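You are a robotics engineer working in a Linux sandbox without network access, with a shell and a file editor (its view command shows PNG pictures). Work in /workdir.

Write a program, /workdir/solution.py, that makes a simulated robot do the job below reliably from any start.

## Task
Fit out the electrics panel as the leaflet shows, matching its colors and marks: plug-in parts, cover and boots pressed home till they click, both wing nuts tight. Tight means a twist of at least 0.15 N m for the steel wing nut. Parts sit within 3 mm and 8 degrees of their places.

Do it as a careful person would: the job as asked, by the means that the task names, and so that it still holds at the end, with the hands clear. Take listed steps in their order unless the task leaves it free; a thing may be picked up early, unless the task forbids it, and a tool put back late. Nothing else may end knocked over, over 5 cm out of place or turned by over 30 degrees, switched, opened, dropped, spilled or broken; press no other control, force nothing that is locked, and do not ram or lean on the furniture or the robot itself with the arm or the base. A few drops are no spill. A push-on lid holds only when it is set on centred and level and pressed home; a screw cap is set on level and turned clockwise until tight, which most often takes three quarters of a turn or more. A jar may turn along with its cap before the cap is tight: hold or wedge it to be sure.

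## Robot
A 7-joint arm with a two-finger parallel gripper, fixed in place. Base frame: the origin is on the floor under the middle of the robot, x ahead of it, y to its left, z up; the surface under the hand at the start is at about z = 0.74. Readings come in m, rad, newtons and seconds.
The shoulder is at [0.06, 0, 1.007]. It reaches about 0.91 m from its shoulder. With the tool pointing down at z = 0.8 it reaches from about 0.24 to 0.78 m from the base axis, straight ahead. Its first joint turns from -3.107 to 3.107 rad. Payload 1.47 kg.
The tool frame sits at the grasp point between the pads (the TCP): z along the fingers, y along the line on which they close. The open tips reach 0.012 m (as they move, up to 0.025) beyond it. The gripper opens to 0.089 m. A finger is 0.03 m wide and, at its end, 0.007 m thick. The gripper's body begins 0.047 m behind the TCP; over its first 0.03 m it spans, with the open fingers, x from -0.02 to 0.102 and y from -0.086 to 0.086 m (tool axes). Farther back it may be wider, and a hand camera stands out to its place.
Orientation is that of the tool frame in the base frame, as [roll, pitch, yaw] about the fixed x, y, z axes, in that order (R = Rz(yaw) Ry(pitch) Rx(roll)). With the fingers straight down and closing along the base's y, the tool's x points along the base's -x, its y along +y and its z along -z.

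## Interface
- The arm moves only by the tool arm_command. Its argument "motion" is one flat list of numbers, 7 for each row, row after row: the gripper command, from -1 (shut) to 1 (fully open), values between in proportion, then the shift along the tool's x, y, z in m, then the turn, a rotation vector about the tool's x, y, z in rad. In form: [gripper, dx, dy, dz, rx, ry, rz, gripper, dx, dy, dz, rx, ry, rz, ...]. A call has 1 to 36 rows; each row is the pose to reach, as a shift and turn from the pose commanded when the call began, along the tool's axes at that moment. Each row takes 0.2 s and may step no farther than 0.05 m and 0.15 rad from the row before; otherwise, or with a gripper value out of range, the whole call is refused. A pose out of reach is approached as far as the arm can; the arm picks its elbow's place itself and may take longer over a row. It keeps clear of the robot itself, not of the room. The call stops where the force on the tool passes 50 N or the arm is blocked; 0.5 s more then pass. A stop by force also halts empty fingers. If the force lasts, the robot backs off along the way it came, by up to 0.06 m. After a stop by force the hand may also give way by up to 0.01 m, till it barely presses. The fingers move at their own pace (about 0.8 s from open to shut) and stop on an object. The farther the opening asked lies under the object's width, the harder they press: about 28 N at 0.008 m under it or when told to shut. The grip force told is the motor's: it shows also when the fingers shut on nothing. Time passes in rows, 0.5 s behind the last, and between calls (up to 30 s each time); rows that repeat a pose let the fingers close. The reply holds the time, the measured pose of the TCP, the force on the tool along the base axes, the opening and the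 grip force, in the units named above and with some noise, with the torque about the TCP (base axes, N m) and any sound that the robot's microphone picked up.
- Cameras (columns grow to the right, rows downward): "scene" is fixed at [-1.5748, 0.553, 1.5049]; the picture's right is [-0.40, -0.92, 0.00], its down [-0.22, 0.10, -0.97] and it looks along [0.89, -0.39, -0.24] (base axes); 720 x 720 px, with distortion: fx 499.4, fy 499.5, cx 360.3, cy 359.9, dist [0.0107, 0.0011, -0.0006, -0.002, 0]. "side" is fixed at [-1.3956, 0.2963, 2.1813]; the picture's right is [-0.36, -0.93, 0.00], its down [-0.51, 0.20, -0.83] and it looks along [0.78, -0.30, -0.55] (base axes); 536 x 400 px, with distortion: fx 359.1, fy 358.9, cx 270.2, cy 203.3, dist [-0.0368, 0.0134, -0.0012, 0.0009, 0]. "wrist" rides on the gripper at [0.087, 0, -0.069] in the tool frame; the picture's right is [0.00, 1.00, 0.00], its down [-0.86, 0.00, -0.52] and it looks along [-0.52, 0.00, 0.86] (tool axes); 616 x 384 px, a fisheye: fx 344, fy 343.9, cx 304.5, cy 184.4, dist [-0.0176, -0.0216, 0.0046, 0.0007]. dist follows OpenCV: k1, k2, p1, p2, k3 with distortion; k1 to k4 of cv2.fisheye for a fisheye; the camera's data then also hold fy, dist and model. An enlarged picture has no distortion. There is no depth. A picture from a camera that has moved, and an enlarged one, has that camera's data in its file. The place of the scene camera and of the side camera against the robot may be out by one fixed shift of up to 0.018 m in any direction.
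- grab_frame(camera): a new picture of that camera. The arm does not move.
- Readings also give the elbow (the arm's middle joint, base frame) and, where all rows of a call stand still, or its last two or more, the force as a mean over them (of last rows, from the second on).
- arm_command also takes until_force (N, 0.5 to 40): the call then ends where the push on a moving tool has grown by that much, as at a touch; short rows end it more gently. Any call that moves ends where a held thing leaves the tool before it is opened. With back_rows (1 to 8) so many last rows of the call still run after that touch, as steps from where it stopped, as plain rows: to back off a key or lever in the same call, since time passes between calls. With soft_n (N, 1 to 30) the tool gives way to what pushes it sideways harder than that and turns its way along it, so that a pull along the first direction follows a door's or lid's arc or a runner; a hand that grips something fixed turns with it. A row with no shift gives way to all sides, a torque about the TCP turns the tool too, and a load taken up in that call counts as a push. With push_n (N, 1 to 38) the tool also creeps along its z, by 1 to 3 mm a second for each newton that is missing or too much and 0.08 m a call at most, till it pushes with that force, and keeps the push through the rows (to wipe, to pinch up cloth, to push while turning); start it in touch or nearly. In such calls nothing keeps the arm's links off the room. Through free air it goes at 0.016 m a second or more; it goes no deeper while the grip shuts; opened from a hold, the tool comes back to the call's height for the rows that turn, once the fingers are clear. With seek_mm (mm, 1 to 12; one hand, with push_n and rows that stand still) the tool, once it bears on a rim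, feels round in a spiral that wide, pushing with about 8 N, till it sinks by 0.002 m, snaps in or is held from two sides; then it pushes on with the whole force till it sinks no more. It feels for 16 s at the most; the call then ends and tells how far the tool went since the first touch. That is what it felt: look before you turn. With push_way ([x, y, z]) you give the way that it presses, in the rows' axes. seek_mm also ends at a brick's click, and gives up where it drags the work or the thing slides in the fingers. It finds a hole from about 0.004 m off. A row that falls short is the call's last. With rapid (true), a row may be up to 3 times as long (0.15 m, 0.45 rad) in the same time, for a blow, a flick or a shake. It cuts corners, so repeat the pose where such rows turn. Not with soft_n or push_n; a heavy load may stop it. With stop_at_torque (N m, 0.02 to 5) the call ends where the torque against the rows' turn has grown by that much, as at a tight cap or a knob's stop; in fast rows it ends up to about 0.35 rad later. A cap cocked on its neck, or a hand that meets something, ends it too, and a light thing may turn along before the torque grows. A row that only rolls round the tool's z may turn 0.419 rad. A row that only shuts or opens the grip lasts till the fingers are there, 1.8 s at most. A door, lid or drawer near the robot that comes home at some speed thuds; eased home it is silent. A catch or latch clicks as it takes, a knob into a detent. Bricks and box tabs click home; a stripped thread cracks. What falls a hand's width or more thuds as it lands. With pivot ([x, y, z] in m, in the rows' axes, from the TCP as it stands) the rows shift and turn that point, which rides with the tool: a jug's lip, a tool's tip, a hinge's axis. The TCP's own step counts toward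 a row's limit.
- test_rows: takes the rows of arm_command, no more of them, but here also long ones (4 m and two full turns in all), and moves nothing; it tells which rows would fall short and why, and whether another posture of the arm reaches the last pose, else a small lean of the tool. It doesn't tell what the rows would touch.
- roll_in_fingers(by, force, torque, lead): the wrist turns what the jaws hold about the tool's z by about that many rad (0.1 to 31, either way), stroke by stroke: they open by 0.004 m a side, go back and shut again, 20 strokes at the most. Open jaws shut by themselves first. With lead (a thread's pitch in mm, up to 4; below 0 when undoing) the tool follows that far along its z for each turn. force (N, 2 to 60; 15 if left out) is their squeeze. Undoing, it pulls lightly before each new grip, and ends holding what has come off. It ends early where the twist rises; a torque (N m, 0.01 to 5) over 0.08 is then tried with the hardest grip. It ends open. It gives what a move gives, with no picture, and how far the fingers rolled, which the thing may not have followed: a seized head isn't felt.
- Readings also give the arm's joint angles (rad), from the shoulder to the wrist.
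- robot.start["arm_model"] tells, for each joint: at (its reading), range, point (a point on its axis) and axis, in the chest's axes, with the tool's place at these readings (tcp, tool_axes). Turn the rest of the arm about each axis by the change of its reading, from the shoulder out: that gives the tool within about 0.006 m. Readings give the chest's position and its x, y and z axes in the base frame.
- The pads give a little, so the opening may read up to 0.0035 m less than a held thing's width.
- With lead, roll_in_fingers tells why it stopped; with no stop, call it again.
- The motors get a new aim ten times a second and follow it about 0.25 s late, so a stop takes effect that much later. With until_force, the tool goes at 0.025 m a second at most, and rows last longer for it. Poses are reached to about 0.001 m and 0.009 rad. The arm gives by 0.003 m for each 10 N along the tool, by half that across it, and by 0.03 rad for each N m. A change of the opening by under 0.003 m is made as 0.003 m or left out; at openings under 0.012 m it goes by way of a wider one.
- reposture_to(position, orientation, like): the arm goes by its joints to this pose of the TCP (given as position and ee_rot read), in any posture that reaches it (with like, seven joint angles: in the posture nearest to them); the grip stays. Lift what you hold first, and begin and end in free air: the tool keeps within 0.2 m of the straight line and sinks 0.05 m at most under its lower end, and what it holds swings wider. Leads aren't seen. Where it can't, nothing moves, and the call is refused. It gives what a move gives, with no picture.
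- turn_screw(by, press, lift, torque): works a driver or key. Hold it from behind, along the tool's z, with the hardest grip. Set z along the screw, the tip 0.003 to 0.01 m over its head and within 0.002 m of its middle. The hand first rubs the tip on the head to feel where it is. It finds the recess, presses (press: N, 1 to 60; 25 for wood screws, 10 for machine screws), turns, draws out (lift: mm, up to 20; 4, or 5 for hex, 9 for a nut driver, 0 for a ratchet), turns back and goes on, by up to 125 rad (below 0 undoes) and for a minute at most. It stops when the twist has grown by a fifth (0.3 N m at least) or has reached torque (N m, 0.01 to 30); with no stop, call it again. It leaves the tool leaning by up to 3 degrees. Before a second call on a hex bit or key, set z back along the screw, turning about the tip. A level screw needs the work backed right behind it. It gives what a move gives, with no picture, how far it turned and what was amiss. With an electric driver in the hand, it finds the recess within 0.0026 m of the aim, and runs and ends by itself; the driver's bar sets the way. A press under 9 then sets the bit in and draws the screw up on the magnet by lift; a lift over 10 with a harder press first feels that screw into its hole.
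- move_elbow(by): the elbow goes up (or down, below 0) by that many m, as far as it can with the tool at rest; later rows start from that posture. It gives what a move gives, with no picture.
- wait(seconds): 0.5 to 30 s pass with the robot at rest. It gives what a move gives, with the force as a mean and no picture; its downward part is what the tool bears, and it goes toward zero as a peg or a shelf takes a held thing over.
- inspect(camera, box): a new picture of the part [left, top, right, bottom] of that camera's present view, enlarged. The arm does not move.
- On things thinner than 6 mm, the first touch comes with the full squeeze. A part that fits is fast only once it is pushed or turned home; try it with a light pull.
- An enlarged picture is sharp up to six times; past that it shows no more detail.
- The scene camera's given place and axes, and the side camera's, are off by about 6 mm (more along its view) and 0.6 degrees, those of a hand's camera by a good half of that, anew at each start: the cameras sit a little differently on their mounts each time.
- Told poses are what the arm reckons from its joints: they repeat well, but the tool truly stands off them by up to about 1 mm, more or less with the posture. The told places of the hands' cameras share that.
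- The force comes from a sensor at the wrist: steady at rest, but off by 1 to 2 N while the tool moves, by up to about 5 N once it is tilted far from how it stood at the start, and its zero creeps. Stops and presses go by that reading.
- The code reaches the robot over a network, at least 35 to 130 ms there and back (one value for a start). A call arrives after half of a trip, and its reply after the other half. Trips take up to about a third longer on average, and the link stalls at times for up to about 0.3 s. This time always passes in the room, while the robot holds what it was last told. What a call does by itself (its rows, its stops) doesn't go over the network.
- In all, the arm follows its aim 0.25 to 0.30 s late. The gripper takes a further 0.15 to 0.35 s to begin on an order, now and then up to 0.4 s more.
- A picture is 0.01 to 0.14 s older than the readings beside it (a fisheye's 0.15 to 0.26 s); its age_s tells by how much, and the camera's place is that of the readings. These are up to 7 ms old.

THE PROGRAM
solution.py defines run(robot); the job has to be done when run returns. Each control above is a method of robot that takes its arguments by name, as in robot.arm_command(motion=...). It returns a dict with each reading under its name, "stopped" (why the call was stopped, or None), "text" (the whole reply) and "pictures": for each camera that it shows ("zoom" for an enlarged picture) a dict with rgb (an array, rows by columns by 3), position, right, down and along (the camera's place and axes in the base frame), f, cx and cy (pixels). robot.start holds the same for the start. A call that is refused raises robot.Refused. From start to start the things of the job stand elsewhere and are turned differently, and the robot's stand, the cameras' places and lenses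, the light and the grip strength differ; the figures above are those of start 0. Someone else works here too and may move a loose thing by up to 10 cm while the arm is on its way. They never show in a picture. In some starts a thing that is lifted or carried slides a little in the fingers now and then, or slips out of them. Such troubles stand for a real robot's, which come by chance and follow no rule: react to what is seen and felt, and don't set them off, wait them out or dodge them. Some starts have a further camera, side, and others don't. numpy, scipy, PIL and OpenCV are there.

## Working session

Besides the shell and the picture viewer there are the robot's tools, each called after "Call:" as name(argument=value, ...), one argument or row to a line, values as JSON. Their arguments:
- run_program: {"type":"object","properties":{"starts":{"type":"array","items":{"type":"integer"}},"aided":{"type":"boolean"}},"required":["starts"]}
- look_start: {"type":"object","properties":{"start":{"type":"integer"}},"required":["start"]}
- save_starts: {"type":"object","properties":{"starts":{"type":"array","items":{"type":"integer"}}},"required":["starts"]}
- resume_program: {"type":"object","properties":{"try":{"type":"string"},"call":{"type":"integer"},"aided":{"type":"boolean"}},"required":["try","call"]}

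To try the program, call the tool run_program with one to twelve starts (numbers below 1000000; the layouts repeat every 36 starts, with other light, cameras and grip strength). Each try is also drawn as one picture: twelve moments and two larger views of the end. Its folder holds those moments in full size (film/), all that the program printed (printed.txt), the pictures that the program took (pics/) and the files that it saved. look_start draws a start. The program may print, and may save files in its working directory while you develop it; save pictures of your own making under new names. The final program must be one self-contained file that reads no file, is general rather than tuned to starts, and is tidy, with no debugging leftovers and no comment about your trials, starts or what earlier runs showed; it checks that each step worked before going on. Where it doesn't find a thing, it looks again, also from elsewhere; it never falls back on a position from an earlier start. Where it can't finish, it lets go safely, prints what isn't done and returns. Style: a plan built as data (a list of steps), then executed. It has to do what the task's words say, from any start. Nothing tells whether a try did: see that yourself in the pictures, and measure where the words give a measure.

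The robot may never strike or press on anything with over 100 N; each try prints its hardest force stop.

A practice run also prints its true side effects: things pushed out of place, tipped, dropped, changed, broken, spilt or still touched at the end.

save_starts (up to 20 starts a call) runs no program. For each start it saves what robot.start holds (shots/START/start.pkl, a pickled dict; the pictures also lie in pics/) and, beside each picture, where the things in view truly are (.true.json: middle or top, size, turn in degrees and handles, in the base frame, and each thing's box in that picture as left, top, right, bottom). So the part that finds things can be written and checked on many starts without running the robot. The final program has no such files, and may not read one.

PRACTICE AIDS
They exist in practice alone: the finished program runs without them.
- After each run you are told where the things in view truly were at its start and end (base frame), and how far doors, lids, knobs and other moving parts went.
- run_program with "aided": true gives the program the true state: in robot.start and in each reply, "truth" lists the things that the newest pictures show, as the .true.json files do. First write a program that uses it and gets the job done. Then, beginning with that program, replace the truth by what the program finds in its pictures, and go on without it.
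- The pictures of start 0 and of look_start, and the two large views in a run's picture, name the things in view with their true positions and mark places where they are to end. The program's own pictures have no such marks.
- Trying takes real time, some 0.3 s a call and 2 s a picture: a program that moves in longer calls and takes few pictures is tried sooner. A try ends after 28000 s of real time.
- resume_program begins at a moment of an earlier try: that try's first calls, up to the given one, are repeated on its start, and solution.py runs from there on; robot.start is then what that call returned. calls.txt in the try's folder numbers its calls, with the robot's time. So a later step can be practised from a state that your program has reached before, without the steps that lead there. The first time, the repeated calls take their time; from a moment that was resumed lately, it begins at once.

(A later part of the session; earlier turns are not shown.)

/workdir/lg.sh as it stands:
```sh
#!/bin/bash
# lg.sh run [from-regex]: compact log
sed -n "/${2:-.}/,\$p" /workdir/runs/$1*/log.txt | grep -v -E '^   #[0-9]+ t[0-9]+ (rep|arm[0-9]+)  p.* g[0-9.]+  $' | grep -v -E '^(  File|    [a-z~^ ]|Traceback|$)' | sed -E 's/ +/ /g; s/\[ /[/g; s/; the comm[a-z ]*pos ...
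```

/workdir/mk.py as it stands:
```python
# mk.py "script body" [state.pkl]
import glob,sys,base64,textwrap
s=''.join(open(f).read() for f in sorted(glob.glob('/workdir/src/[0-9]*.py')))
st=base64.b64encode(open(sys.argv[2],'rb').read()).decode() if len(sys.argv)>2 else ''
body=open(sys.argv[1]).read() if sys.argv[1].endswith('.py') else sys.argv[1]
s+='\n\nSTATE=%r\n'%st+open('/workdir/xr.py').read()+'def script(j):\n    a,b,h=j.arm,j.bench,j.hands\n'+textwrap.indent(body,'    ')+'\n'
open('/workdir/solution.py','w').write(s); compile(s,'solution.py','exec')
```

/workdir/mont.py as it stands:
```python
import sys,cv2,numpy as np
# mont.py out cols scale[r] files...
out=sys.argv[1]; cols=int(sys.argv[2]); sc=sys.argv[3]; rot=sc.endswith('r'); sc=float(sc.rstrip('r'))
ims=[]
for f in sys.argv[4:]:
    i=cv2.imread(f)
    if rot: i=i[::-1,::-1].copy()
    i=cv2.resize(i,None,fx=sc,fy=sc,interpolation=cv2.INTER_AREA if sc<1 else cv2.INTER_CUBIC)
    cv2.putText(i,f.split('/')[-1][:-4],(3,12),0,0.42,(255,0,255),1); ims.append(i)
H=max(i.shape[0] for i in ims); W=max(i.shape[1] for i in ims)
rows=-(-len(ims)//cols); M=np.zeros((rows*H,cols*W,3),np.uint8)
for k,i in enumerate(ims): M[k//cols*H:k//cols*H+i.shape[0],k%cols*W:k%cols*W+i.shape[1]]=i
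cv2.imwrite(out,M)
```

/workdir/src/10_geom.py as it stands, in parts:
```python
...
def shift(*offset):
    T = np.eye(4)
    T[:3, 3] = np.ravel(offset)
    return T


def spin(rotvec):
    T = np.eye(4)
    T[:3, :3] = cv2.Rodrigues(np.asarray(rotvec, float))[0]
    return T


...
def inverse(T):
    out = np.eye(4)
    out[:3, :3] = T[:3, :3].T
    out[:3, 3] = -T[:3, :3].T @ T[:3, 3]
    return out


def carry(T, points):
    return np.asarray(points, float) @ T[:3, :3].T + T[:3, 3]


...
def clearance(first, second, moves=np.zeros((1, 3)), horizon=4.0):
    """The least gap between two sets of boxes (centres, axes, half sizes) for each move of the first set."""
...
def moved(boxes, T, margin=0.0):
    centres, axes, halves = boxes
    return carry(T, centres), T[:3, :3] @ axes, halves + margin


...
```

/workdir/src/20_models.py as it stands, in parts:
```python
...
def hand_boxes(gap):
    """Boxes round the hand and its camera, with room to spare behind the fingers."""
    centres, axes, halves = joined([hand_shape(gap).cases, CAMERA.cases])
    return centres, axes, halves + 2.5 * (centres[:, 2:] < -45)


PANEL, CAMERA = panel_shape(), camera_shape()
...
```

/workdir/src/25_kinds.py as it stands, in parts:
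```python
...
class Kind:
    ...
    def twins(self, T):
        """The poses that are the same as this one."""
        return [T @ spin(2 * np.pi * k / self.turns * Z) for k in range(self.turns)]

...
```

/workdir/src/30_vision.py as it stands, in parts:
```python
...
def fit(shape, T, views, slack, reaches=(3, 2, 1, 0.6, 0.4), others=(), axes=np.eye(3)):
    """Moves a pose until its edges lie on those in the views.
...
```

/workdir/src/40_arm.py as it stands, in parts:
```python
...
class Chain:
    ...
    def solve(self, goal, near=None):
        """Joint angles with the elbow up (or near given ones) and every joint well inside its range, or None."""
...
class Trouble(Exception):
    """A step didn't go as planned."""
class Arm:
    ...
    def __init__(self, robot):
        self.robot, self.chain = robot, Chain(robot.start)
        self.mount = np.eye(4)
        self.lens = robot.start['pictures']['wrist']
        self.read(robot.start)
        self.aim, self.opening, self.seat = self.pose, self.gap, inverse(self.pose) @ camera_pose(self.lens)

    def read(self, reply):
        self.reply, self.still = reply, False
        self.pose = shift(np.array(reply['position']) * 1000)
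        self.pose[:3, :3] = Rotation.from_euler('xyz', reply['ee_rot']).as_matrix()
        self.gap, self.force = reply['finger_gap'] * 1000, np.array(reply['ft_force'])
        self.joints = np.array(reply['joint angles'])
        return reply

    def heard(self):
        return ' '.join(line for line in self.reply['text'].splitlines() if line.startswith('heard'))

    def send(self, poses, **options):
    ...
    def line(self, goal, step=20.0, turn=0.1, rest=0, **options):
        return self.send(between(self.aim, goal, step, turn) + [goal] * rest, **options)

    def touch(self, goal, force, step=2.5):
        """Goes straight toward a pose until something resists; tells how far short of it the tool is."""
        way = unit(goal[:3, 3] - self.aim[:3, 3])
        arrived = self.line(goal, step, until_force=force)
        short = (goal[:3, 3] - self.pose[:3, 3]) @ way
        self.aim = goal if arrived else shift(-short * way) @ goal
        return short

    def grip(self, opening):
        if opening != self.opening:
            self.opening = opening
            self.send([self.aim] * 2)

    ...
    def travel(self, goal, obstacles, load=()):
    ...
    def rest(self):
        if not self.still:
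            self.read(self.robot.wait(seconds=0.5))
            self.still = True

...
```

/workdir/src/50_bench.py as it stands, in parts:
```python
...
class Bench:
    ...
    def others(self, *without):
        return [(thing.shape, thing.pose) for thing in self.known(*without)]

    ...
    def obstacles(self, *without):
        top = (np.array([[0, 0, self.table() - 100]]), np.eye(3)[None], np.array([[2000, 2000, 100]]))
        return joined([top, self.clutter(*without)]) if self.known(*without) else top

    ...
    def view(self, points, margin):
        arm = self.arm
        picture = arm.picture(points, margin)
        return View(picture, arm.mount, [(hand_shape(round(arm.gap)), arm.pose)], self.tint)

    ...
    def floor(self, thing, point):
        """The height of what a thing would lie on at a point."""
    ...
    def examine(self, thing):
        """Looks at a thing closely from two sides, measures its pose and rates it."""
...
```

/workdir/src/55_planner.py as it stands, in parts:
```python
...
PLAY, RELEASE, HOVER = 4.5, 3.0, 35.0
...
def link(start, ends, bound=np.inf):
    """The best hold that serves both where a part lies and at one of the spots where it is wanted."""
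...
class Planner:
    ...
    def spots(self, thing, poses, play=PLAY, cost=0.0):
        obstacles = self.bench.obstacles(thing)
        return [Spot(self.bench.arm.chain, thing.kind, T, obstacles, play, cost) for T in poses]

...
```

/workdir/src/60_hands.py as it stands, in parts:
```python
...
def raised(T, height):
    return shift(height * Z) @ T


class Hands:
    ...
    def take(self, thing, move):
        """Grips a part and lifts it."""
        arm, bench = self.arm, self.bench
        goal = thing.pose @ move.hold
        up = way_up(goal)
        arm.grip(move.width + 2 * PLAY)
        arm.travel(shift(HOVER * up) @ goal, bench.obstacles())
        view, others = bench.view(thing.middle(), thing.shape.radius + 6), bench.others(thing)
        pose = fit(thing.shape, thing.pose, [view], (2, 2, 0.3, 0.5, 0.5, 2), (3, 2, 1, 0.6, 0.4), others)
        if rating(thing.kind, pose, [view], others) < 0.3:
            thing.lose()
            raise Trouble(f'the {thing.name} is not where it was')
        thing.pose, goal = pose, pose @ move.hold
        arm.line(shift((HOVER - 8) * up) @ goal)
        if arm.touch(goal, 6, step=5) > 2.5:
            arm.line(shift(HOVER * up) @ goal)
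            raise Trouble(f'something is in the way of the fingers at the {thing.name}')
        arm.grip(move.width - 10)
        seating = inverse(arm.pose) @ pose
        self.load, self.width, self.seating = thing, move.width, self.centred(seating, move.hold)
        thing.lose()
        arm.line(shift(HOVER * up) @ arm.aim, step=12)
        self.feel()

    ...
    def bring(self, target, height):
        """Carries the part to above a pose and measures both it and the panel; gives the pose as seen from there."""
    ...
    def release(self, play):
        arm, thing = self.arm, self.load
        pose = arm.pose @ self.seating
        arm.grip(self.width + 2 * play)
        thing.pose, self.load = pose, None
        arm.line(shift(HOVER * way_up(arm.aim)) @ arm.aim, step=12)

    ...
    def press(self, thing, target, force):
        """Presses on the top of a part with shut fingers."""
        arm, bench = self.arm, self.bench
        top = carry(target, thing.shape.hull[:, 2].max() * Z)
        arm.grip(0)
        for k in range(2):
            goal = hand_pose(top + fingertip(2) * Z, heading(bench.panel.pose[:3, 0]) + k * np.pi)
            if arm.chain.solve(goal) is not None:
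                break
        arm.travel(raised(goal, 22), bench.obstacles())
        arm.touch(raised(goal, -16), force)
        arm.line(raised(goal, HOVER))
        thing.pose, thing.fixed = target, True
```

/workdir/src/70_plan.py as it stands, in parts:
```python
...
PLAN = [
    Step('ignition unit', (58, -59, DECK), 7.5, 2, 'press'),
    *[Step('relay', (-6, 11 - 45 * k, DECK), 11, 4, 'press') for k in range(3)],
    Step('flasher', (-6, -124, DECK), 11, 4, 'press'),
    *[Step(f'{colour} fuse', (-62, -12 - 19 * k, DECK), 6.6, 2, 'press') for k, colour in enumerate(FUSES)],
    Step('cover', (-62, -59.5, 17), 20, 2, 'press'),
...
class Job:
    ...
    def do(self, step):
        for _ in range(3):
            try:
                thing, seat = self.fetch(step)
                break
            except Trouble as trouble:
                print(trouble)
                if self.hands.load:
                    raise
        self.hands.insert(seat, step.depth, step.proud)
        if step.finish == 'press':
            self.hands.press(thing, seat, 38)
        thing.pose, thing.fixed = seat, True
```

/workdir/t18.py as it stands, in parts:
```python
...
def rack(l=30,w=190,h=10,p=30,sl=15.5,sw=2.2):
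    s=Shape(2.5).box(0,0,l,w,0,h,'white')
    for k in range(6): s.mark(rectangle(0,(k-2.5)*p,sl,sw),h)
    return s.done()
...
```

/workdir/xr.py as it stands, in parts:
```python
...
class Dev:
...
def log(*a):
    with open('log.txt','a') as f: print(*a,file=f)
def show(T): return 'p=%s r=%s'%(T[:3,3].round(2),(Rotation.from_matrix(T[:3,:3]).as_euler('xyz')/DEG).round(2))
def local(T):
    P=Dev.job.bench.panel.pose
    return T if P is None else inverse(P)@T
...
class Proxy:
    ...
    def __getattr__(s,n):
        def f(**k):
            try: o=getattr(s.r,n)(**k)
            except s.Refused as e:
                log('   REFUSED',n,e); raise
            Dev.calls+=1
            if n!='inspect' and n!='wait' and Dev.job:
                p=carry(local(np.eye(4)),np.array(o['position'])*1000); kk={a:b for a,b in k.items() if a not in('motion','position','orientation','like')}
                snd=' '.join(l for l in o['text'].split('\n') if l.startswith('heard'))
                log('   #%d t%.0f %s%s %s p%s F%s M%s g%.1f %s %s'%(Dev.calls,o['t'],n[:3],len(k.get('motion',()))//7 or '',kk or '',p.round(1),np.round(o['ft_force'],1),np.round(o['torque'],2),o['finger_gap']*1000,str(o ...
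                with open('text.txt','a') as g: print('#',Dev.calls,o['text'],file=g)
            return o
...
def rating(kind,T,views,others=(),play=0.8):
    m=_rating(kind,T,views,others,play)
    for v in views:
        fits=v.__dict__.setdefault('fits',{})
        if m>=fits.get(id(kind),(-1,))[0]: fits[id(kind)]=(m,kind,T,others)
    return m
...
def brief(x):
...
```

Call:
resume_program(
  try="021_start1",
  call=305,
)

```text
start 1: the program ran to its end; ended at 573 s after 80 calls; force stops 0; side effects: panel fuse30 is still touched; picture: runs/022_start1/film.png
truly, at the start (base frame, m): battery pad middle [0.507, 0.358, 0.758], turned -92.0 degrees; small battery middle [0.563, 0.208, 0.786], turned -113.0 degrees; hold-down bar middle [0.504, 0.292, 0.758], turned -92.0 degrees; steel wing nut middle [0.309, 0.287, 0.746], turned 128.0 degrees; red terminal boot middle [0.396, 0.163, 0.747], turned 134.0 degrees; steel wing nut middle [0.299, 0.011, 0.746], turned 117.0 degrees; black terminal boot middle [0.33, 0.398, 0.747], turned -21.0 degrees; beige fuse middle [0.634, -0.175, 0.743], turned 16.0 degrees; red fuse middle [0.481, -0.365, 0.743], turned 152.0 degrees; blue fuse middle [0.423, -0.449, 0.743], turned -61.0 degrees; yellow fuse middle [0.29, -0.052, 0.743], turned 4.0 degrees; white fuse middle [0.374, -0.133, 0.749], turned -142.0 degrees; green fuse middle [0.504, -0.165, 0.749], turned -115.0 degrees; relay middle [0.398, -0.276, 0.754], turned 54.0 degrees; relay middle [0.573, -0.24, 0.754], turned -140.0 degrees; relay middle [0.371, -0.514, 0.754], turned 125.0 degrees
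truly, at the end (base frame, m): battery pad middle [0.507, 0.358, 0.758], turned -92.0 degrees; small battery middle [0.563, 0.208, 0.786], turned -113.0 degrees; hold-down bar middle [0.504, 0.292, 0.758], turned -92.0 degrees; steel wing nut middle [0.309, 0.287, 0.746], turned 128.0 degrees; red terminal boot middle [0.396, 0.163, 0.747], turned 134.0 degrees; steel wing nut middle [0.299, 0.011, 0.746], turned 117.0 degrees; black terminal boot middle [0.33, 0.398, 0.747], turned -21.0 degrees; yellow fuse middle [0.29, -0.052, 0.743], turned 4.0 degrees; white fuse middle [0.374, -0.133, 0.749], turned -142.0 degrees; green fuse middle [0.409, -0.042, 0.782], turned -90.0 degrees; relay middle [0.464, -0.022, 0.773], turned -90.0 degrees; relay middle [0.464, -0.067, 0.773], turned -90.0 degrees; relay middle [0.464, -0.112, 0.773], turned -90.0 degrees; flasher middle [0.464, -0.157, 0.776], turned -88.0 degrees; ignition unit middle [0.528, -0.092, 0.772], turned -90.0 degrees; fuse cover middle [0.657, -0.327, 0.752], turned 65.0 degrees
,*a,**k)
           ~~^^^^^^^^^^^^^
  File "solution.py", line 1408, in bring
    raise Trouble(f'the {thing.name} has slid in the fingers')
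<run_path>.Trouble: the green fuse has slid in the fingers
```

```bash
cd /workdir && grep -E "PROBE|bring" runs/022*/log.txt; ls runs/022*/*.jpg
```

```text
bring(p=[-62. -12.  26.] r=[  0.   0. 180.], 12) -> p=[-62.4  -12.26  26.  ] r=[   0.06   -0.1  -179.99] in-hand change p=[ 0.34 -0.    0.15] r=[ 0.02 -0.38 -0.02] cpu0.6
PROBE 0.0 -3.0 -> [-0.04 -2.41  6.12] F[-0.2 -0.1  0.6]
PROBE 0.0 -2.5 -> [-0.74 -2.21  6.12] F[-0.2 -0.1  0.4]
PROBE 0.0 -2.0 -> [-0.44 -1.21  6.02] F[-0.4 -0.2  0.7]
PROBE 0.0 -1.5 -> [-0.54 -1.31  6.12] F[0.  0.  0.8]
PROBE 0.0 -1.0 -> [-0.84 -1.17  5.73] F[0.1 0.2 0.7]
PROBE 0.0 -0.5 -> [-0.74 -0.21  5.72] F[0.2 0.  0.3]
PROBE 0.0 0.0 -> [-0.72 -0.37  5.63] F[0.1 0.2 0.6]
PROBE 0.0 0.5 -> [-0.52 -0.27  5.63] F[-0.1  0.5  0.5]
PROBE 0.0 1.0 -> [-0.54 -0.37  5.73] F[0.  0.4 0.6]
PROBE 0.0 1.5 -> [-0.54  0.63  5.43] F[0.3 0.7 0.8]
PROBE 0.0 2.0 -> [-0.54  0.43  5.53] F[0.  0.3 0.4]
PROBE 0.0 2.5 -> [-0.64  1.13  5.53] F[0.2 0.5 0.6]
PROBE 0.0 3.0 -> [-0.44  1.13  5.83] F[0.2 0.4 0.7]
PROBE -3.0 0.0 -> [-3.14 -1.62  5.62] F[-0.3 -0.2  0.4]
PROBE -2.4 0.0 -> [-2.64 -1.22  5.62] F[-0.2  0.   0.8]
PROBE -1.8 0.0 -> [-2.14 -1.32  5.82] F[-0.1  0.   0.4]
PROBE -1.2 0.0 -> [-1.54 -1.12  5.82] F[-0.3 -0.2  0.9]
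PROBE -0.6 0.0 -> [-0.74 -1.11  5.72] F[-0.1  0.2  0.3]
PROBE 0.0 0.0 -> [-0.44 -1.01  5.72] F[-0.3  0.   0.6]
PROBE 0.6 0.0 -> [ 0.06 -1.11  5.62] F[-0.2  0.1  0.6]
PROBE 1.2 0.0 -> [ 0.76 -0.97  5.53] F[-0.1  0.2  0.4]
PROBE 1.8 0.0 -> [ 1.46 -1.31  5.61] F[-0.1  0.1  0.4]
PROBE 2.4 0.0 -> [ 2.36 -1.21  5.61] F[-0.1  0.   0.4]
PROBE 3.0 0.0 -> [ 2.66 -1.11  5.51] F[-0.1 -0.1  0.5]
bring TROUBLE the green fuse has slid in the fingers
    h.bring(seat,12)
  File "solution.py", line 1408, in bring
runs/022_start1/v0308.jpg
runs/022_start1/v0309.jpg
runs/022_start1/v0384.jpg
runs/022_start1/v0385.jpg
```

```bash
cd /workdir && python3 mont.py m.png 2 1.0 runs/022_start1/v0308.jpg runs/022_start1/v0384.jpg; grep -A3 -E "^# (311|314) " runs/022*/text.txt | cut -c1-700
```

```text
# 311 t: 473.0
position: [0.4084, -0.0514, 0.8007]
ee_rot: [3.138, 0.492, -1.576]
ft_force: [-0.2, -0.1, 0.6]
--
# 314 t: 477.0
position: [0.4091, -0.0516, 0.8007]
ee_rot: [3.138, 0.492, -1.576]
ft_force: [-0.2, -0.1, 0.4]
```

View /workdir/m.png

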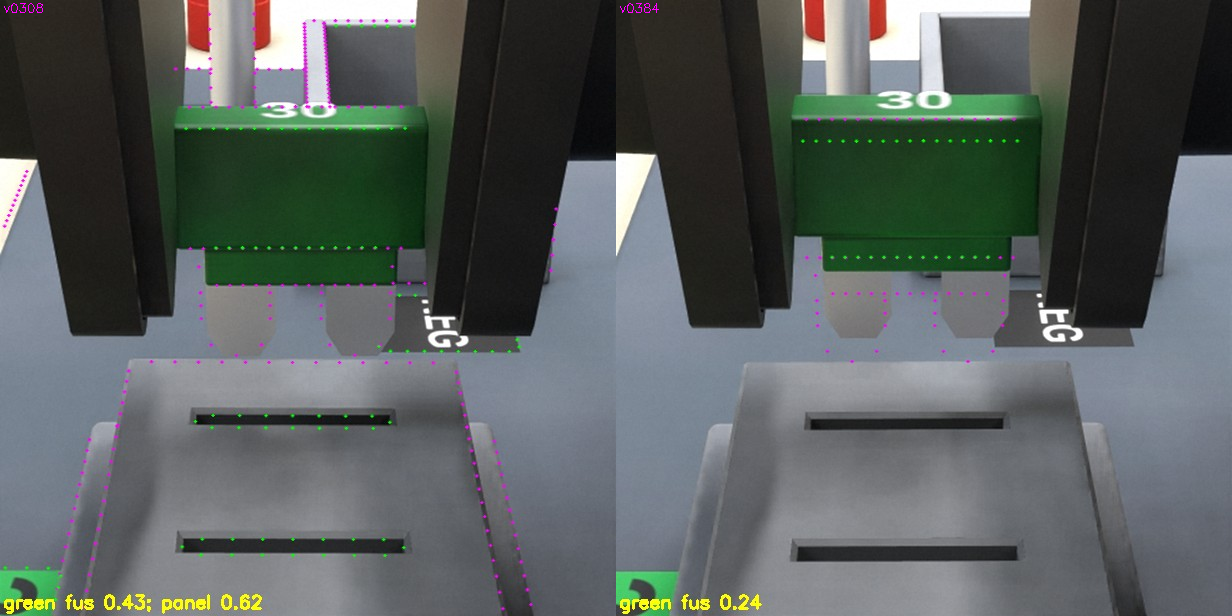

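```bash
cd /workdir && grep -E "^# 311 " -A14 runs/022*/text.txt | grep -v -E "^(joint|elbow|chest|position|ee_rot|ft_|torque|finger)" | cut -c1-500; cat > e1.py <<'E'
th=h.load; rack=[t for t in b.things if t.name=='rack'][0]
log(brief(rack)); b.examine(rack)
seats=[T for k in (0,5) for T in th.kind.twins(rack.pose@shift(0,30*(k-2.5),14))]
seats=[T for T in seats if a.chain.solve(T@inverse(h.seating)) is not None and clearance(moved(hand_boxes(19),T@inverse(h.seating)),b.obstacles(rack))[0]>2]
log([show(local(T)) for T in seats])
seen=seats[0]
a.travel(raised(seen,14)@inverse(h.seating),b.obstacles(),[moved(th.shape.cases,h.seating)])
v=b.view(seen[:3,3],35); T=fit(rack.shape,rack.pose,[v],(1,1,.3,.2,.2,.5),(2,1,.6,.4),[(th.shape,a.pose@h.seating)]); rating(rack.kind,T,[v])
seen=T@inverse(rack.pose)@seen; log(show(inverse(rack.pose)@T))
def ht(pic=True):
    a.rest(); s=inverse(seen)@a.pose@h.seating; out='   height %s F%s g%.1f'%(s[:3,3].round(1),a.force,a.gap)
    if pic: b.view(carry(a.pose@h.seating,th.shape.middle),18)
    log(out)
for k,z in enumerate(np.arange(9,-2,-1.25)):
    a.line(raised(seen,z)@inverse(h.seating)); hd=a.heard(); ht(k%3==0)
    if a.force[2]>12: break
E
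python3 mk.py e1.py runs/021_start1/state305.pkl
```

```text
# 311 t: 473.0
stopped in row 8: the force on the tool changed by as much as was asked; the commanded pose now lies on the row's line, as far along as the tool got
# 312 t: 473.9
```

Call:
resume_program(
  try="021_start1",
  call=305,
)

```text
start 1: the program ran to its end; ended at 500 s after 31 calls; force stops 0; side effects: panel strip is still touched; panel fuse30 is still touched; picture: runs/023_start1/film.png
truly, at the start (base frame, m): battery pad middle [0.507, 0.358, 0.758], turned -92.0 degrees; small battery middle [0.563, 0.208, 0.786], turned -113.0 degrees; hold-down bar middle [0.504, 0.292, 0.758], turned -92.0 degrees; steel wing nut middle [0.309, 0.287, 0.746], turned 128.0 degrees; red terminal boot middle [0.396, 0.163, 0.747], turned 134.0 degrees; steel wing nut middle [0.299, 0.011, 0.746], turned 117.0 degrees; black terminal boot middle [0.33, 0.398, 0.747], turned -21.0 degrees; beige fuse middle [0.634, -0.175, 0.743], turned 16.0 degrees; red fuse middle [0.481, -0.365, 0.743], turned 152.0 degrees; blue fuse middle [0.423, -0.449, 0.743], turned -61.0 degrees; yellow fuse middle [0.29, -0.052, 0.743], turned 4.0 degrees; white fuse middle [0.374, -0.133, 0.749], turned -142.0 degrees; green fuse middle [0.504, -0.165, 0.749], turned -115.0 degrees; relay middle [0.398, -0.276, 0.754], turned 54.0 degrees; relay middle [0.573, -0.24, 0.754], turned -140.0 degrees; relay middle [0.371, -0.514, 0.754], turned 125.0 degrees
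truly, at the end (base frame, m): battery pad middle [0.507, 0.358, 0.758], turned -92.0 degrees; small battery middle [0.563, 0.208, 0.786], turned -113.0 degrees; hold-down bar middle [0.504, 0.292, 0.758], turned -92.0 degrees; steel wing nut middle [0.309, 0.287, 0.746], turned 128.0 degrees; red terminal boot middle [0.396, 0.163, 0.747], turned 134.0 degrees; steel wing nut middle [0.299, 0.011, 0.746], turned 117.0 degrees; black terminal boot middle [0.33, 0.398, 0.747], turned -21.0 degrees; beige fuse middle [0.634, -0.175, 0.743], turned 16.0 degrees; white fuse middle [0.374, -0.133, 0.749], turned -142.0 degrees; green fuse middle [0.32, -0.245, 0.758], turned -90.0 degrees; relay middle [0.464, -0.022, 0.773], turned -90.0 degrees; relay middle [0.464, -0.067, 0.773], turned -90.0 degrees; relay middle [0.464, -0.112, 0.773], turned -90.0 degrees; flasher middle [0.464, -0.157, 0.776], turned -88.0 degrees; ignition unit middle [0.528, -0.092, 0.772], turned -90.0 degrees; fuse cover middle [0.657, -0.327, 0.752], turned 65.0 degrees
```

```bash
cd /workdir && ./lg.sh 023 | tail -20;  ls runs/023*/*.jpg
```

```text
rack p=[-149.64 -287.23 -0.44] r=[0.02 0.02 -179.86]
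examine(rack p=[-149.64 -287.23 -0.44] r=[0.02 0.02 -179.86]) -> 0.62 now rack p=[-149.58 -287.21 -0.84] r=[-0.02 0.45 179.93] cpu0.3
['p=[-149.61 -212.22 13.18] r=[-0.02 0.45 179.93]', 'p=[-149.61 -212.22 13.18] r=[0.02 -0.45 -0.07]', 'p=[-149.78 -362.22 13.13] r=[-0.02 0.45 179.93]', 'p=[-149.78 -362.22 13.13] r=[0.02 -0.45 -0.07]']
p=[0.5 -0.16 -0.02] r=[0.01 0. 0.08]
 height [0. -0.3 9. ] F[-0.3 -0.1 0.3] g18.8
 height [-0.2 -0.3 8. ] F[-0.1 -0.1 0.3] g18.8
 height [-0.2 0. 6.7] F[-0.1 0.1 0.6] g18.8
 height [-0.2 -0.1 5.7] F[-0.1 0.2 0.3] g18.8
 height [-0.1 0. 4.6] F[-0.1 0.1 0.4] g18.8
 height [-0. 0. 2.5] F[0. 0.1 0.4] g18.8
 height [-0.1 0.1 1.9] F[-1. -0.3 4.6] g18.8
 height [0.1 0. 1.8] F[-0.4 0.4 3.4] g18.8
 height [-0. 0. 1.7] F[-1.1 1.3 6.2] g18.8
=== snapshot 336 end t 500 real 45
runs/023_start1/v0308.jpg
runs/023_start1/v0311.jpg
runs/023_start1/v0315.jpg
runs/023_start1/v0318.jpg
runs/023_start1/v0325.jpg
runs/023_start1/v0332.jpg
```

```bash
cd /workdir; cat > e1.py <<'E'
th=h.load; h.release(RELEASE); b.examine(th)
seat=b.panel.pose@shift(PLAN[5].seat)
rack=[t for t in b.things if t.name=='rack'][0]; rack.fixed=True
goals=j.planner.spots(th,th.kind.twins(raised(seat,0)),2)
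for g in goals: g.effort[np.array([x.width for x in g.grips])>6]=np.inf
start,=j.planner.spots(th,[th.pose]); move=link(start,goals); log(brief(move),inverse(move.hold)@np.r_[th.shape.middle,1]); h.take(th,move)
seen=h.bring(move.spot.pose,14)
def ht(pic=True):
    a.rest(); s=inverse(seen)@a.pose@h.seating; out='   height %s F%s g%.1f f%.1f'%(s[:3,3].round(1),a.force,a.gap,a.reply['finger_force'])
    if pic: b.view(carry(a.pose@h.seating,th.shape.middle),18)
    log(out)
for k,z in enumerate(np.arange(8,-12,-1.25)):
    a.line(raised(seen,z)@inverse(h.seating)); hd=a.heard(); ht(k%3==0 or hd)
    if hd: log(hd); break
a.aim=a.pose; a.line(raised(a.aim,0.01)); h.release(2); b.examine(th)
E
python3 mk.py e1.py runs/023_start1/state336.pkl
```

```text
(no output)
```

Call:
resume_program(
  try="023_start1",
  call=336,
)

```text
start 1: the program ran to its end; ended at 526 s after 22 calls; force stops 0; side effects: panel fuse30 is still touched; picture: runs/024_start1/film.png
truly, at the start (base frame, m): battery pad middle [0.507, 0.358, 0.758], turned -92.0 degrees; small battery middle [0.563, 0.208, 0.786], turned -113.0 degrees; hold-down bar middle [0.504, 0.292, 0.758], turned -92.0 degrees; steel wing nut middle [0.309, 0.287, 0.746], turned 128.0 degrees; red terminal boot middle [0.396, 0.163, 0.747], turned 134.0 degrees; steel wing nut middle [0.299, 0.011, 0.746], turned 117.0 degrees; black terminal boot middle [0.33, 0.398, 0.747], turned -21.0 degrees; beige fuse middle [0.634, -0.175, 0.743], turned 16.0 degrees; red fuse middle [0.481, -0.365, 0.743], turned 152.0 degrees; blue fuse middle [0.423, -0.449, 0.743], turned -61.0 degrees; yellow fuse middle [0.29, -0.052, 0.743], turned 4.0 degrees; white fuse middle [0.374, -0.133, 0.749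], turned -142.0 degrees; green fuse middle [0.504, -0.165, 0.749], turned -115.0 degrees; relay middle [0.398, -0.276, 0.754], turned 54.0 degrees; relay middle [0.573, -0.24, 0.754], turned -140.0 degrees; relay middle [0.371, -0.514, 0.754], turned 125.0 degrees
truly, at the end (base frame, m): battery pad middle [0.507, 0.358, 0.758], turned -92.0 degrees; small battery middle [0.563, 0.208, 0.786], turned -113.0 degrees; hold-down bar middle [0.504, 0.292, 0.758], turned -92.0 degrees; steel wing nut middle [0.309, 0.287, 0.746], turned 128.0 degrees; red terminal boot middle [0.396, 0.163, 0.747], turned 134.0 degrees; steel wing nut middle [0.299, 0.011, 0.746], turned 117.0 degrees; black terminal boot middle [0.33, 0.398, 0.747], turned -21.0 degrees; yellow fuse middle [0.29, -0.052, 0.743], turned 4.0 degrees; white fuse middle [0.374, -0.133, 0.749], turned -142.0 degrees; green fuse middle [0.407, -0.045, 0.783], turned -90.0 degrees; relay middle [0.464, -0.022, 0.773], turned -90.0 degrees; relay middle [0.464, -0.067, 0.773], turned -90.0 degrees; relay middle [0.464, -0.112, 0.773], turned -90.0 degrees; flasher middle [0.464, -0.157, 0.776], turned -88.0 degrees; ignition unit middle [0.528, -0.092, 0.772], turned -90.0 degrees; fuse cover middle [0.657, -0.327, 0.752], turned 65.0 degrees
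,*a,**k)
           ~~^^^^^^^^^^^^^
  File "solution.py", line 1408, in bring
    raise Trouble(f'the {thing.name} has slid in the fingers')
<run_path>.Trouble: the green fuse has slid in the fingers
```

```bash
cd /workdir && ./lg.sh 024 | tail -30;  ls runs/024*/*.jpg | tr '\n' ' '
```

```text
examine(green fuse p=[-150.22 -212.18 14.99] r=[-0.09 0.41 179.97]) -> 0.50 now green fuse p=[-149.36 -212.22 13.96] r=[-0.02 -0. 179.99] cpu0.4
move 0.2 w5 -> L0 p=[-62. -12. 26.] r=[0. 0. 180.] [0. 0. 23.59 1. ]
 #350 t518 arm6 {'until_force': 6} p[-148.9 -212.8 40.9] F[-0.2 0.2 0.2] M[-0.02 -0.02 0.01] g14.0 
take(green fuse p=[-149.36 -212.22 13.96] r=[-0.02 -0. 179.99], move 0.2 w5 -> L0 p=[-62. -12. 26.] r=[0. 0. 180.]) -> None pick L0 cpu0.2
bring TROUBLE the green fuse has slid in the fingers
<run_path>.Trouble: the green fuse has slid in the fingers
=== snapshot 358 end t 526 real 25
runs/024_start1/v0341.jpg runs/024_start1/v0344.jpg runs/024_start1/v0348.jpg runs/024_start1/v0357.jpg runs/024_start1/v0358.jpg 
```

```bash
cd /workdir && python3 mont.py m.png 2 0.8 runs/024_start1/v0348.jpg runs/024_start1/v0357.jpg; cat > e1.py <<'E'
th=h.load
seat=b.panel.pose@shift(PLAN[5].seat)@spin(np.pi*Z)
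v=b.view(seat[:3,3],70); panel=fit(PANEL,b.panel.pose,[v],(1,1,1,.15,.15,.15),(2,1.4,1,.6,.4,.3),b.others(b.panel)); seen=panel@inverse(b.panel.pose)@seat
def ht(pic=True):
    a.rest(); s=inverse(seen)@a.pose@h.seating; out='   height %s F%s g%.1f f%.1f'%(s[:3,3].round(1),a.force,a.gap,a.reply['finger_force'])
    if pic: b.view(carry(a.pose@h.seating,th.shape.middle),18)
    log(out)
for k,z in enumerate(np.arange(8,-12,-1.25)):
    a.line(raised(seen,z)@inverse(h.seating)); hd=a.heard(); ht(k%3==0 or hd)
    if hd: log(hd); break
a.aim=a.pose; a.line(raised(a.aim,0.01)); h.release(2); b.examine(th)
E
python3 mk.py e1.py runs/024_start1/state358.pkl
```

```text
(no output)
```

View /workdir/m.png

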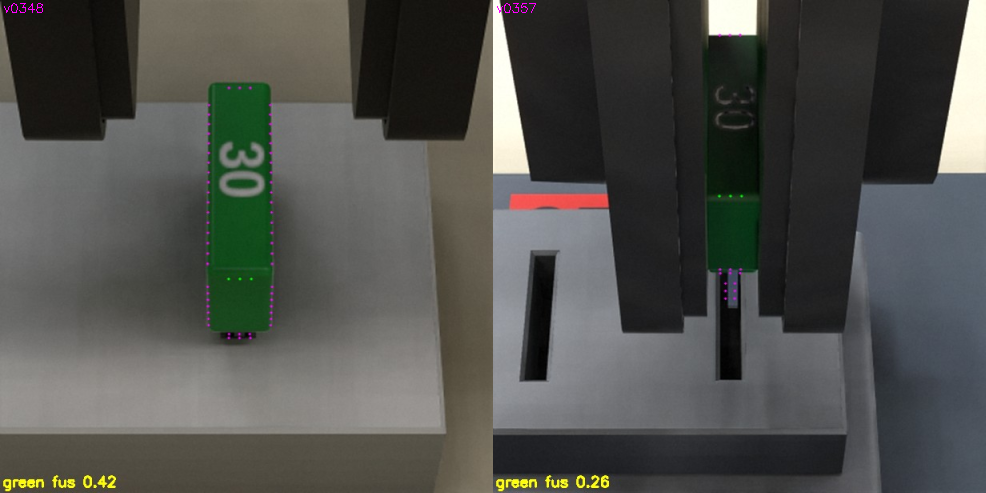

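Call:
resume_program(
  try="024_start1",
  call=358,
)

```text
start 1: the program ran to its end; ended at 572 s after 49 calls; force stops 0; side effects: none; picture: runs/025_start1/film.png
truly, at the start (base frame, m): battery pad middle [0.507, 0.358, 0.758], turned -92.0 degrees; small battery middle [0.563, 0.208, 0.786], turned -113.0 degrees; hold-down bar middle [0.504, 0.292, 0.758], turned -92.0 degrees; steel wing nut middle [0.309, 0.287, 0.746], turned 128.0 degrees; red terminal boot middle [0.396, 0.163, 0.747], turned 134.0 degrees; steel wing nut middle [0.299, 0.011, 0.746], turned 117.0 degrees; black terminal boot middle [0.33, 0.398, 0.747], turned -21.0 degrees; beige fuse middle [0.634, -0.175, 0.743], turned 16.0 degrees; red fuse middle [0.481, -0.365, 0.743], turned 152.0 degrees; blue fuse middle [0.423, -0.449, 0.743], turned -61.0 degrees; yellow fuse middle [0.29, -0.052, 0.743], turned 4.0 degrees; white fuse middle [0.374, -0.133, 0.749], turned -142.0 degrees; green fuse middle [0.504, -0.165, 0.749], turned -115.0 degrees; relay middle [0.398, -0.276, 0.754], turned 54.0 degrees; relay middle [0.573, -0.24, 0.754], turned -140.0 degrees; relay middle [0.371, -0.514, 0.754], turned 125.0 degrees
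truly, at the end (base frame, m): battery pad middle [0.507, 0.358, 0.758], turned -92.0 degrees; small battery middle [0.563, 0.208, 0.786], turned -113.0 degrees; hold-down bar middle [0.504, 0.292, 0.758], turned -92.0 degrees; steel wing nut middle [0.309, 0.287, 0.746], turned 128.0 degrees; red terminal boot middle [0.396, 0.163, 0.747], turned 134.0 degrees; steel wing nut middle [0.299, 0.011, 0.746], turned 117.0 degrees; black terminal boot middle [0.33, 0.398, 0.747], turned -21.0 degrees; beige fuse middle [0.634, -0.175, 0.743], turned 16.0 degrees; blue fuse middle [0.423, -0.449, 0.743], turned -61.0 degrees; yellow fuse middle [0.29, -0.052, 0.743], turned 4.0 degrees; white fuse middle [0.374, -0.133, 0.749], turned -142.0 degrees; green fuse middle [0.409, -0.045, 0.769], turned -90.0 degrees; relay middle [0.464, -0.022, 0.773], turned -90.0 degrees; relay middle [0.464, -0.067, 0.773], turned -90.0 degrees; relay middle [0.464, -0.112, 0.773], turned -90.0 degrees; flasher middle [0.464, -0.157, 0.776], turned -88.0 degrees
```

```bash
cd /workdir && ./lg.sh 025 | tail -30;  ls runs/025*/*.jpg | tr '\n' ' '
```

```text
 height [-0.1 -0.1 8.3] F[-0.1 0.1 0.1] g5.3 f26.5
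 height [-0.2 0.1 7.4] F[0.3 -0.5 0.7] g5.3 f26.7
 height [-0.3 0.1 6.9] F[-0.7 0.1 2.8] g5.3 f26.3
 height [-0.8 0. 6.5] F[-1. 0.2 4.2] g5.3 f26.8
 height [-0.9 0. 6.1] F[-0.5 0.6 5.8] g5.3 f26.2
 height [-0.9 0.1 5.4] F[-0.9 0.9 6.9] g5.3 f26.3
 height [-0.9 0.1 5.3] F[-1.8 0.8 9.1] g5.3 f26.5
 height [-0.9 0.1 5. ] F[-2.9 0.9 11.7] g5.3 f26.4
 height [-1.1 0.3 4.6] F[-3.6 1. 13.5] g5.3 f26.3
 height [-1.3 0.3 4.2] F[-4.6 1.3 15.8] g5.3 f26.2
 height [-1.3 0.3 4.2] F[-6.2 1.4 19.2] g5.3 f26.4
 height [-1.3 0.3 4.2] F[-7.4 1.5 21.9] g5.3 f27.0
 height [-1.3 0.3 4.2] F[-8.5 1.6 24.3] g5.3 f26.4
 height [-1.3 0.4 4.1] F[-10.7 1.9 29.5] g5.3 f27.0
 height [-1.2 0.2 -0.2] F[-7. 1.5 20.9] g5.3 f26.4
 height [-1.1 0.2 -0.2] F[-7.8 1.5 22.5] g5.3 f26.7
examine(green fuse p=[-61.06 -12.38 25.71] r=[-0.12 -0.01 179.99]) -> 0.54 now green fuse p=[-61.46 -12.28 25.39] r=[-0.75 -0.13 179.51] cpu0.4
=== snapshot 407 end t 572 real 52
runs/025_start1/v0360.jpg runs/025_start1/v0363.jpg runs/025_start1/v0370.jpg runs/025_start1/v0377.jpg runs/025_start1/v0384.jpg runs/025_start1/v0391.jpg runs/025_start1/v0398.jpg runs/025_start1/v0404.jpg runs/025_start1/v0407.jpg 
```

```bash
cd /workdir
python3 - <<'E'
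import re
s=open('src/40_arm.py').read()
s=s.replace('''        self.mount = np.eye(4)
        self.lens''','''        self.mount, self.sounds = np.eye(4), []
        self.lens''')
s=s.replace('''        self.joints = np.array(reply['joint angles'])
        return reply

    def heard(self):
        return ' '.join(line for line in self.reply['text'].splitlines() if line.startswith('heard'))
''','''        self.joints = np.array(reply['joint angles'])
        self.sounds += [line for line in reply['text'].splitlines() if line.startswith('heard')]

    def heard(self, *words):
        return any(word in sound for sound in self.sounds for word in words)
''')
s=s.replace('''    def grip(self, opening):''','''    def push(self, floor, limit):
        """Bears straight down till there is a click, the force is at its limit or the tool is at the floor."""
        self.rest()
        start, zero, self.sounds = self.aim, self.force, []
        while not self.heard('snap', 'click') and self.pose[2, 3] > floor and (self.force - zero)[2] < limit - 2:
            force = self.force - zero
            ease = np.clip(force[:2] / 7, -1, 1) * (force[2] > 4)
            if not self.line(shift(*ease, -np.clip((limit - force[2]) / 3.5, 1.2, 2.4)) @ self.aim, rest=1):
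                break
        self.rest()
        self.line(shift((self.pose[2, 3] - start[2, 3]) * Z) @ start)
        return self.heard('snap', 'click')

    def grip(self, opening):''')
open('src/40_arm.py','w').write(s)
s=open('src/60_hands.py').read()
s=s.replace('''        arm.touch(raised(goal, -16), force)
''','''        arm.touch(raised(goal, -1), 4)
        clicked = arm.push(goal[2, 3] - 2, force)
''').replace('''        thing.pose, thing.fixed = target, True
''','''        thing.pose, thing.fixed = target, True
        return clicked
''').replace("others) < 0.3:\n            raise Trouble(f'the {thing.name} has slid","others) < 0.15:\n            raise Trouble(f'the {thing.name} has slid")
open('src/60_hands.py','w').write(s)
s=open('src/70_plan.py').read()
s=s.replace("seat, 38)","seat, 45)")
open('src/70_plan.py','w').write(s)
s=open('xr.py').read()
s=s.replace("if n!='inspect' and n!='wait' and Dev.job:","if n!='inspect' and (n!='wait' or 'heard' in o['text']) and Dev.job:")
open('xr.py','w').write(s)
E
python3 mk.py "[t for t in b.things if t.name=='green fuse'][0].fixed=True; steps(j,[11,12,13,14])" runs/025_start1/state407.pkl
```

```text
(no output)
```

Call:
resume_program(
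  try="025_start1",
  call=407,
)

```text
start 1: the program ran to its end; ended at 650 s after 53 calls; force stops 0; side effects: none; picture: runs/026_start1/film.png
truly, at the start (base frame, m): battery pad middle [0.507, 0.358, 0.758], turned -92.0 degrees; small battery middle [0.563, 0.208, 0.786], turned -113.0 degrees; hold-down bar middle [0.504, 0.292, 0.758], turned -92.0 degrees; steel wing nut middle [0.309, 0.287, 0.746], turned 128.0 degrees; red terminal boot middle [0.396, 0.163, 0.747], turned 134.0 degrees; steel wing nut middle [0.299, 0.011, 0.746], turned 117.0 degrees; black terminal boot middle [0.33, 0.398, 0.747], turned -21.0 degrees; beige fuse middle [0.634, -0.175, 0.743], turned 16.0 degrees; red fuse middle [0.481, -0.365, 0.743], turned 152.0 degrees; blue fuse middle [0.423, -0.449, 0.743], turned -61.0 degrees; yellow fuse middle [0.29, -0.052, 0.743], turned 4.0 degrees; white fuse middle [0.374, -0.133, 0.749], turned -142.0 degrees; green fuse middle [0.504, -0.165, 0.749], turned -115.0 degrees; relay middle [0.398, -0.276, 0.754], turned 54.0 degrees; relay middle [0.573, -0.24, 0.754], turned -140.0 degrees; relay middle [0.371, -0.514, 0.754], turned 125.0 degrees
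truly, at the end (base frame, m): battery pad middle [0.507, 0.358, 0.758], turned -92.0 degrees; small battery middle [0.563, 0.208, 0.786], turned -113.0 degrees; hold-down bar middle [0.504, 0.292, 0.758], turned -92.0 degrees; steel wing nut middle [0.309, 0.287, 0.746], turned 128.0 degrees; red terminal boot middle [0.396, 0.163, 0.747], turned 134.0 degrees; steel wing nut middle [0.299, 0.011, 0.746], turned 117.0 degrees; black terminal boot middle [0.33, 0.398, 0.747], turned -21.0 degrees; red fuse middle [0.481, -0.365, 0.743], turned 152.0 degrees; blue fuse middle [0.423, -0.449, 0.743], turned -61.0 degrees; yellow fuse middle [0.29, -0.052, 0.743], turned 4.0 degrees; white fuse middle [0.374, -0.133, 0.749], turned -142.0 degrees; green fuse middle [0.409, -0.045, 0.769], turned -90.0 degrees; relay middle [0.464, -0.022, 0.773], turned -90.0 degrees; relay middle [0.464, -0.067, 0.773], turned -90.0 degrees; relay middle [0.464, -0.112, 0.773], turned -90.0 degrees; flasher middle [0.464, -0.157, 0.776], turned -88.0 degrees
there is no way to grip the pad
there is no way to grip the pad
there is no way to grip the pad
ion.py", line 1531, in do
    self.hands.insert(seat, step.depth, step.proud)
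                      ^^^^
UnboundLocalError: cannot access local variable 'seat' where it is not associated with a value
```

```bash
cd /workdir && ./lg.sh 026 . 200 | tail -60;  ls runs/026*/*.jpg | sed 's/.*\///' | tr '\n' ' '
```

```text
examine(cover p=[187.31 -293.25 0.72] r=[-0.37 -2.25 155.15]) -> 0.69 now cover p=[187.19 -293.94 -1.1 ] r=[-0.19 0.31 155.11] cpu0.3
next_move(cover p=[187.19 -293.94 -1.1 ] r=[-0.19 0.31 155.11], [2]) -> (move 0.2 w34 -> L0 p=[-62. -59.5 19. ] r=[0. 0. 0.], True) cpu0.1
 #419 t590 arm6 {'until_force': 6} p[187.6 -292.4 28.3] F[0. 0.1 0.1] M[-0.01 0. 0.01] g42.8 
take(cover p=[187.19 -293.94 -1.1 ] r=[-0.19 0.31 155.11], move 0.2 w34 -> L0 p=[-62. -59.5 19. ] r=[0. 0. 0.]) -> None pick L1 cpu0.1
bring(p=[-62. -59.5 17. ] r=[0. 0. 0.], 28) -> p=[-61.77 -60.03 15.84] r=[-0.14 -0.2 0.01] in-hand change p=[0.52 0.45 0.11] r=[0.22 0.42 0.05] cpu0.6
 #429 t606 arm9 {'until_force': 8} p[-61.8 -62.3 54.5] F[-0.1 0.1 0.7] M[-0.02 -0.03 0.02] g33.9 row 9: FORCE 
lower(p=[-61.76 -60.03 17.84] r=[-0.14 -0.2 0.01], 8) -> 7.27 cpu0.0
insert(p=[-62. -59.5 17. ] r=[0. 0. 0.], 20, 2) -> 7.27 cpu0.6
 #434 t616 arm10 {'until_force': 4} p[-61.6 -59.6 66.8] F[0. 0.1 0.7] M[-0.01 0.04 0.01] g0.0 row 10: FORCE 
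 #439 t622 arm2 p[-61.2 -59.4 65.2] F[-5.2 1.6 17.8] M[0.04 0.16 -0.05] g0.0 heard: snap
press(cover p=[-61.15 -60.41 25.11] r=[-0.08 -0.24 -0.17], p=[-62. -59.5 17. ] r=[0. 0. 0.], 45) -> True cpu0.1
=== snapshot 442 after step 11 cover t 625 real 56
examine(pad p=[36.24 391.42 14.47] r=[0.67 -0.08 -2.53]) -> 0.67 now pad p=[36.43 390.16 13.83] r=[4.97 -0.17 -2.42] cpu0.2
next_move(pad p=[36.43 390.16 13.83] r=[4.97 -0.17 -2.42], [2]) -> (NO MOVE, False) cpu0.4
examine(pad p=[36.43 390.16 13.83] r=[4.97 -0.17 -2.42]) -> 0.69 now pad p=[36.32 390.24 14.15] r=[5.33 -0.18 -2.39] cpu0.3
next_move(pad p=[36.32 390.24 14.15] r=[5.33 -0.18 -2.39], [2]) -> (NO MOVE, False) cpu0.4
examine(pad p=[36.32 390.24 14.15] r=[5.33 -0.18 -2.39]) -> 0.70 now pad p=[36.3 390.35 14.2 ] r=[5.3 -0.15 -2.54] cpu0.3
next_move(pad p=[36.3 390.35 14.2 ] r=[5.3 -0.15 -2.54], [2]) -> (NO MOVE, False) cpu0.4
 [t for t in b.things if t.name=='green fuse'][0].fixed=True; steps(j,[11,12,13,14])
UnboundLocalError: cannot access local variable 'seat' where it is not associated with a value
=== snapshot 460 end t 650 real 77
v0410.jpg v0413.jpg v0417.jpg v0426.jpg v0427.jpg v0445.jpg v0448.jpg v0451.jpg v0454.jpg v0457.jpg v0460.jpg 
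```

```bash
cd /workdir && cd runs/026_start1 && python3 ../../mont.py /workdir/m.png 3 0.7 v0410.jpg v0417.jpg v0426.jpg v0427.jpg v0445.jpg v0448.jpg; grep -E "^   #43[0-9]" log.txt | cut -c1-150
```

```text
   #430 t608 arm2  p[-61.7 -61.2  54.7] F[0.  0.1 0.1] M[-0.01  0.    0.01] g40.0  
   #431 t609 arm3  p[-63.  -61.5  89.5] F[0. 0. 0.] M[0.   0.01 0.  ] g40.0  
   #432 t611 arm2  p[-62.5 -62.6  89.6] F[-0.1  0.   0. ] M[0.02 0.   0.  ] g0.0  
   #433 t614 rep  p[-61.9 -59.7  85.6] F[0.1 0.3 0. ] M[-0.05  0.01  0.02] g0.0  
   #434 t616 arm10 {'until_force': 4} p[-61.6 -59.6  66.8] F[0.  0.1 0.7] M[-0.01  0.04  0.01] g0.0 stopped in row 10: FORCE 
   #436 t619 arm2  p[-61.1 -59.8  66.6] F[-1.   0.5  4.2] M[-0.02  0.04  0.01] g0.0  
   #437 t620 arm2  p[-60.8 -59.9  66.6] F[-3.2  1.9 11. ] M[ 0.01  0.1  -0.04] g0.0  
   #438 t621 arm2  p[-60.7 -59.8  66.4] F[-4.8  0.7 15.5] M[ 0.02  0.17 -0.07] g0.0  
   #439 t622 arm2  p[-61.2 -59.4  65.2] F[-5.2  1.6 17.8] M[ 0.04  0.16 -0.05] g0.0  heard: snap
```

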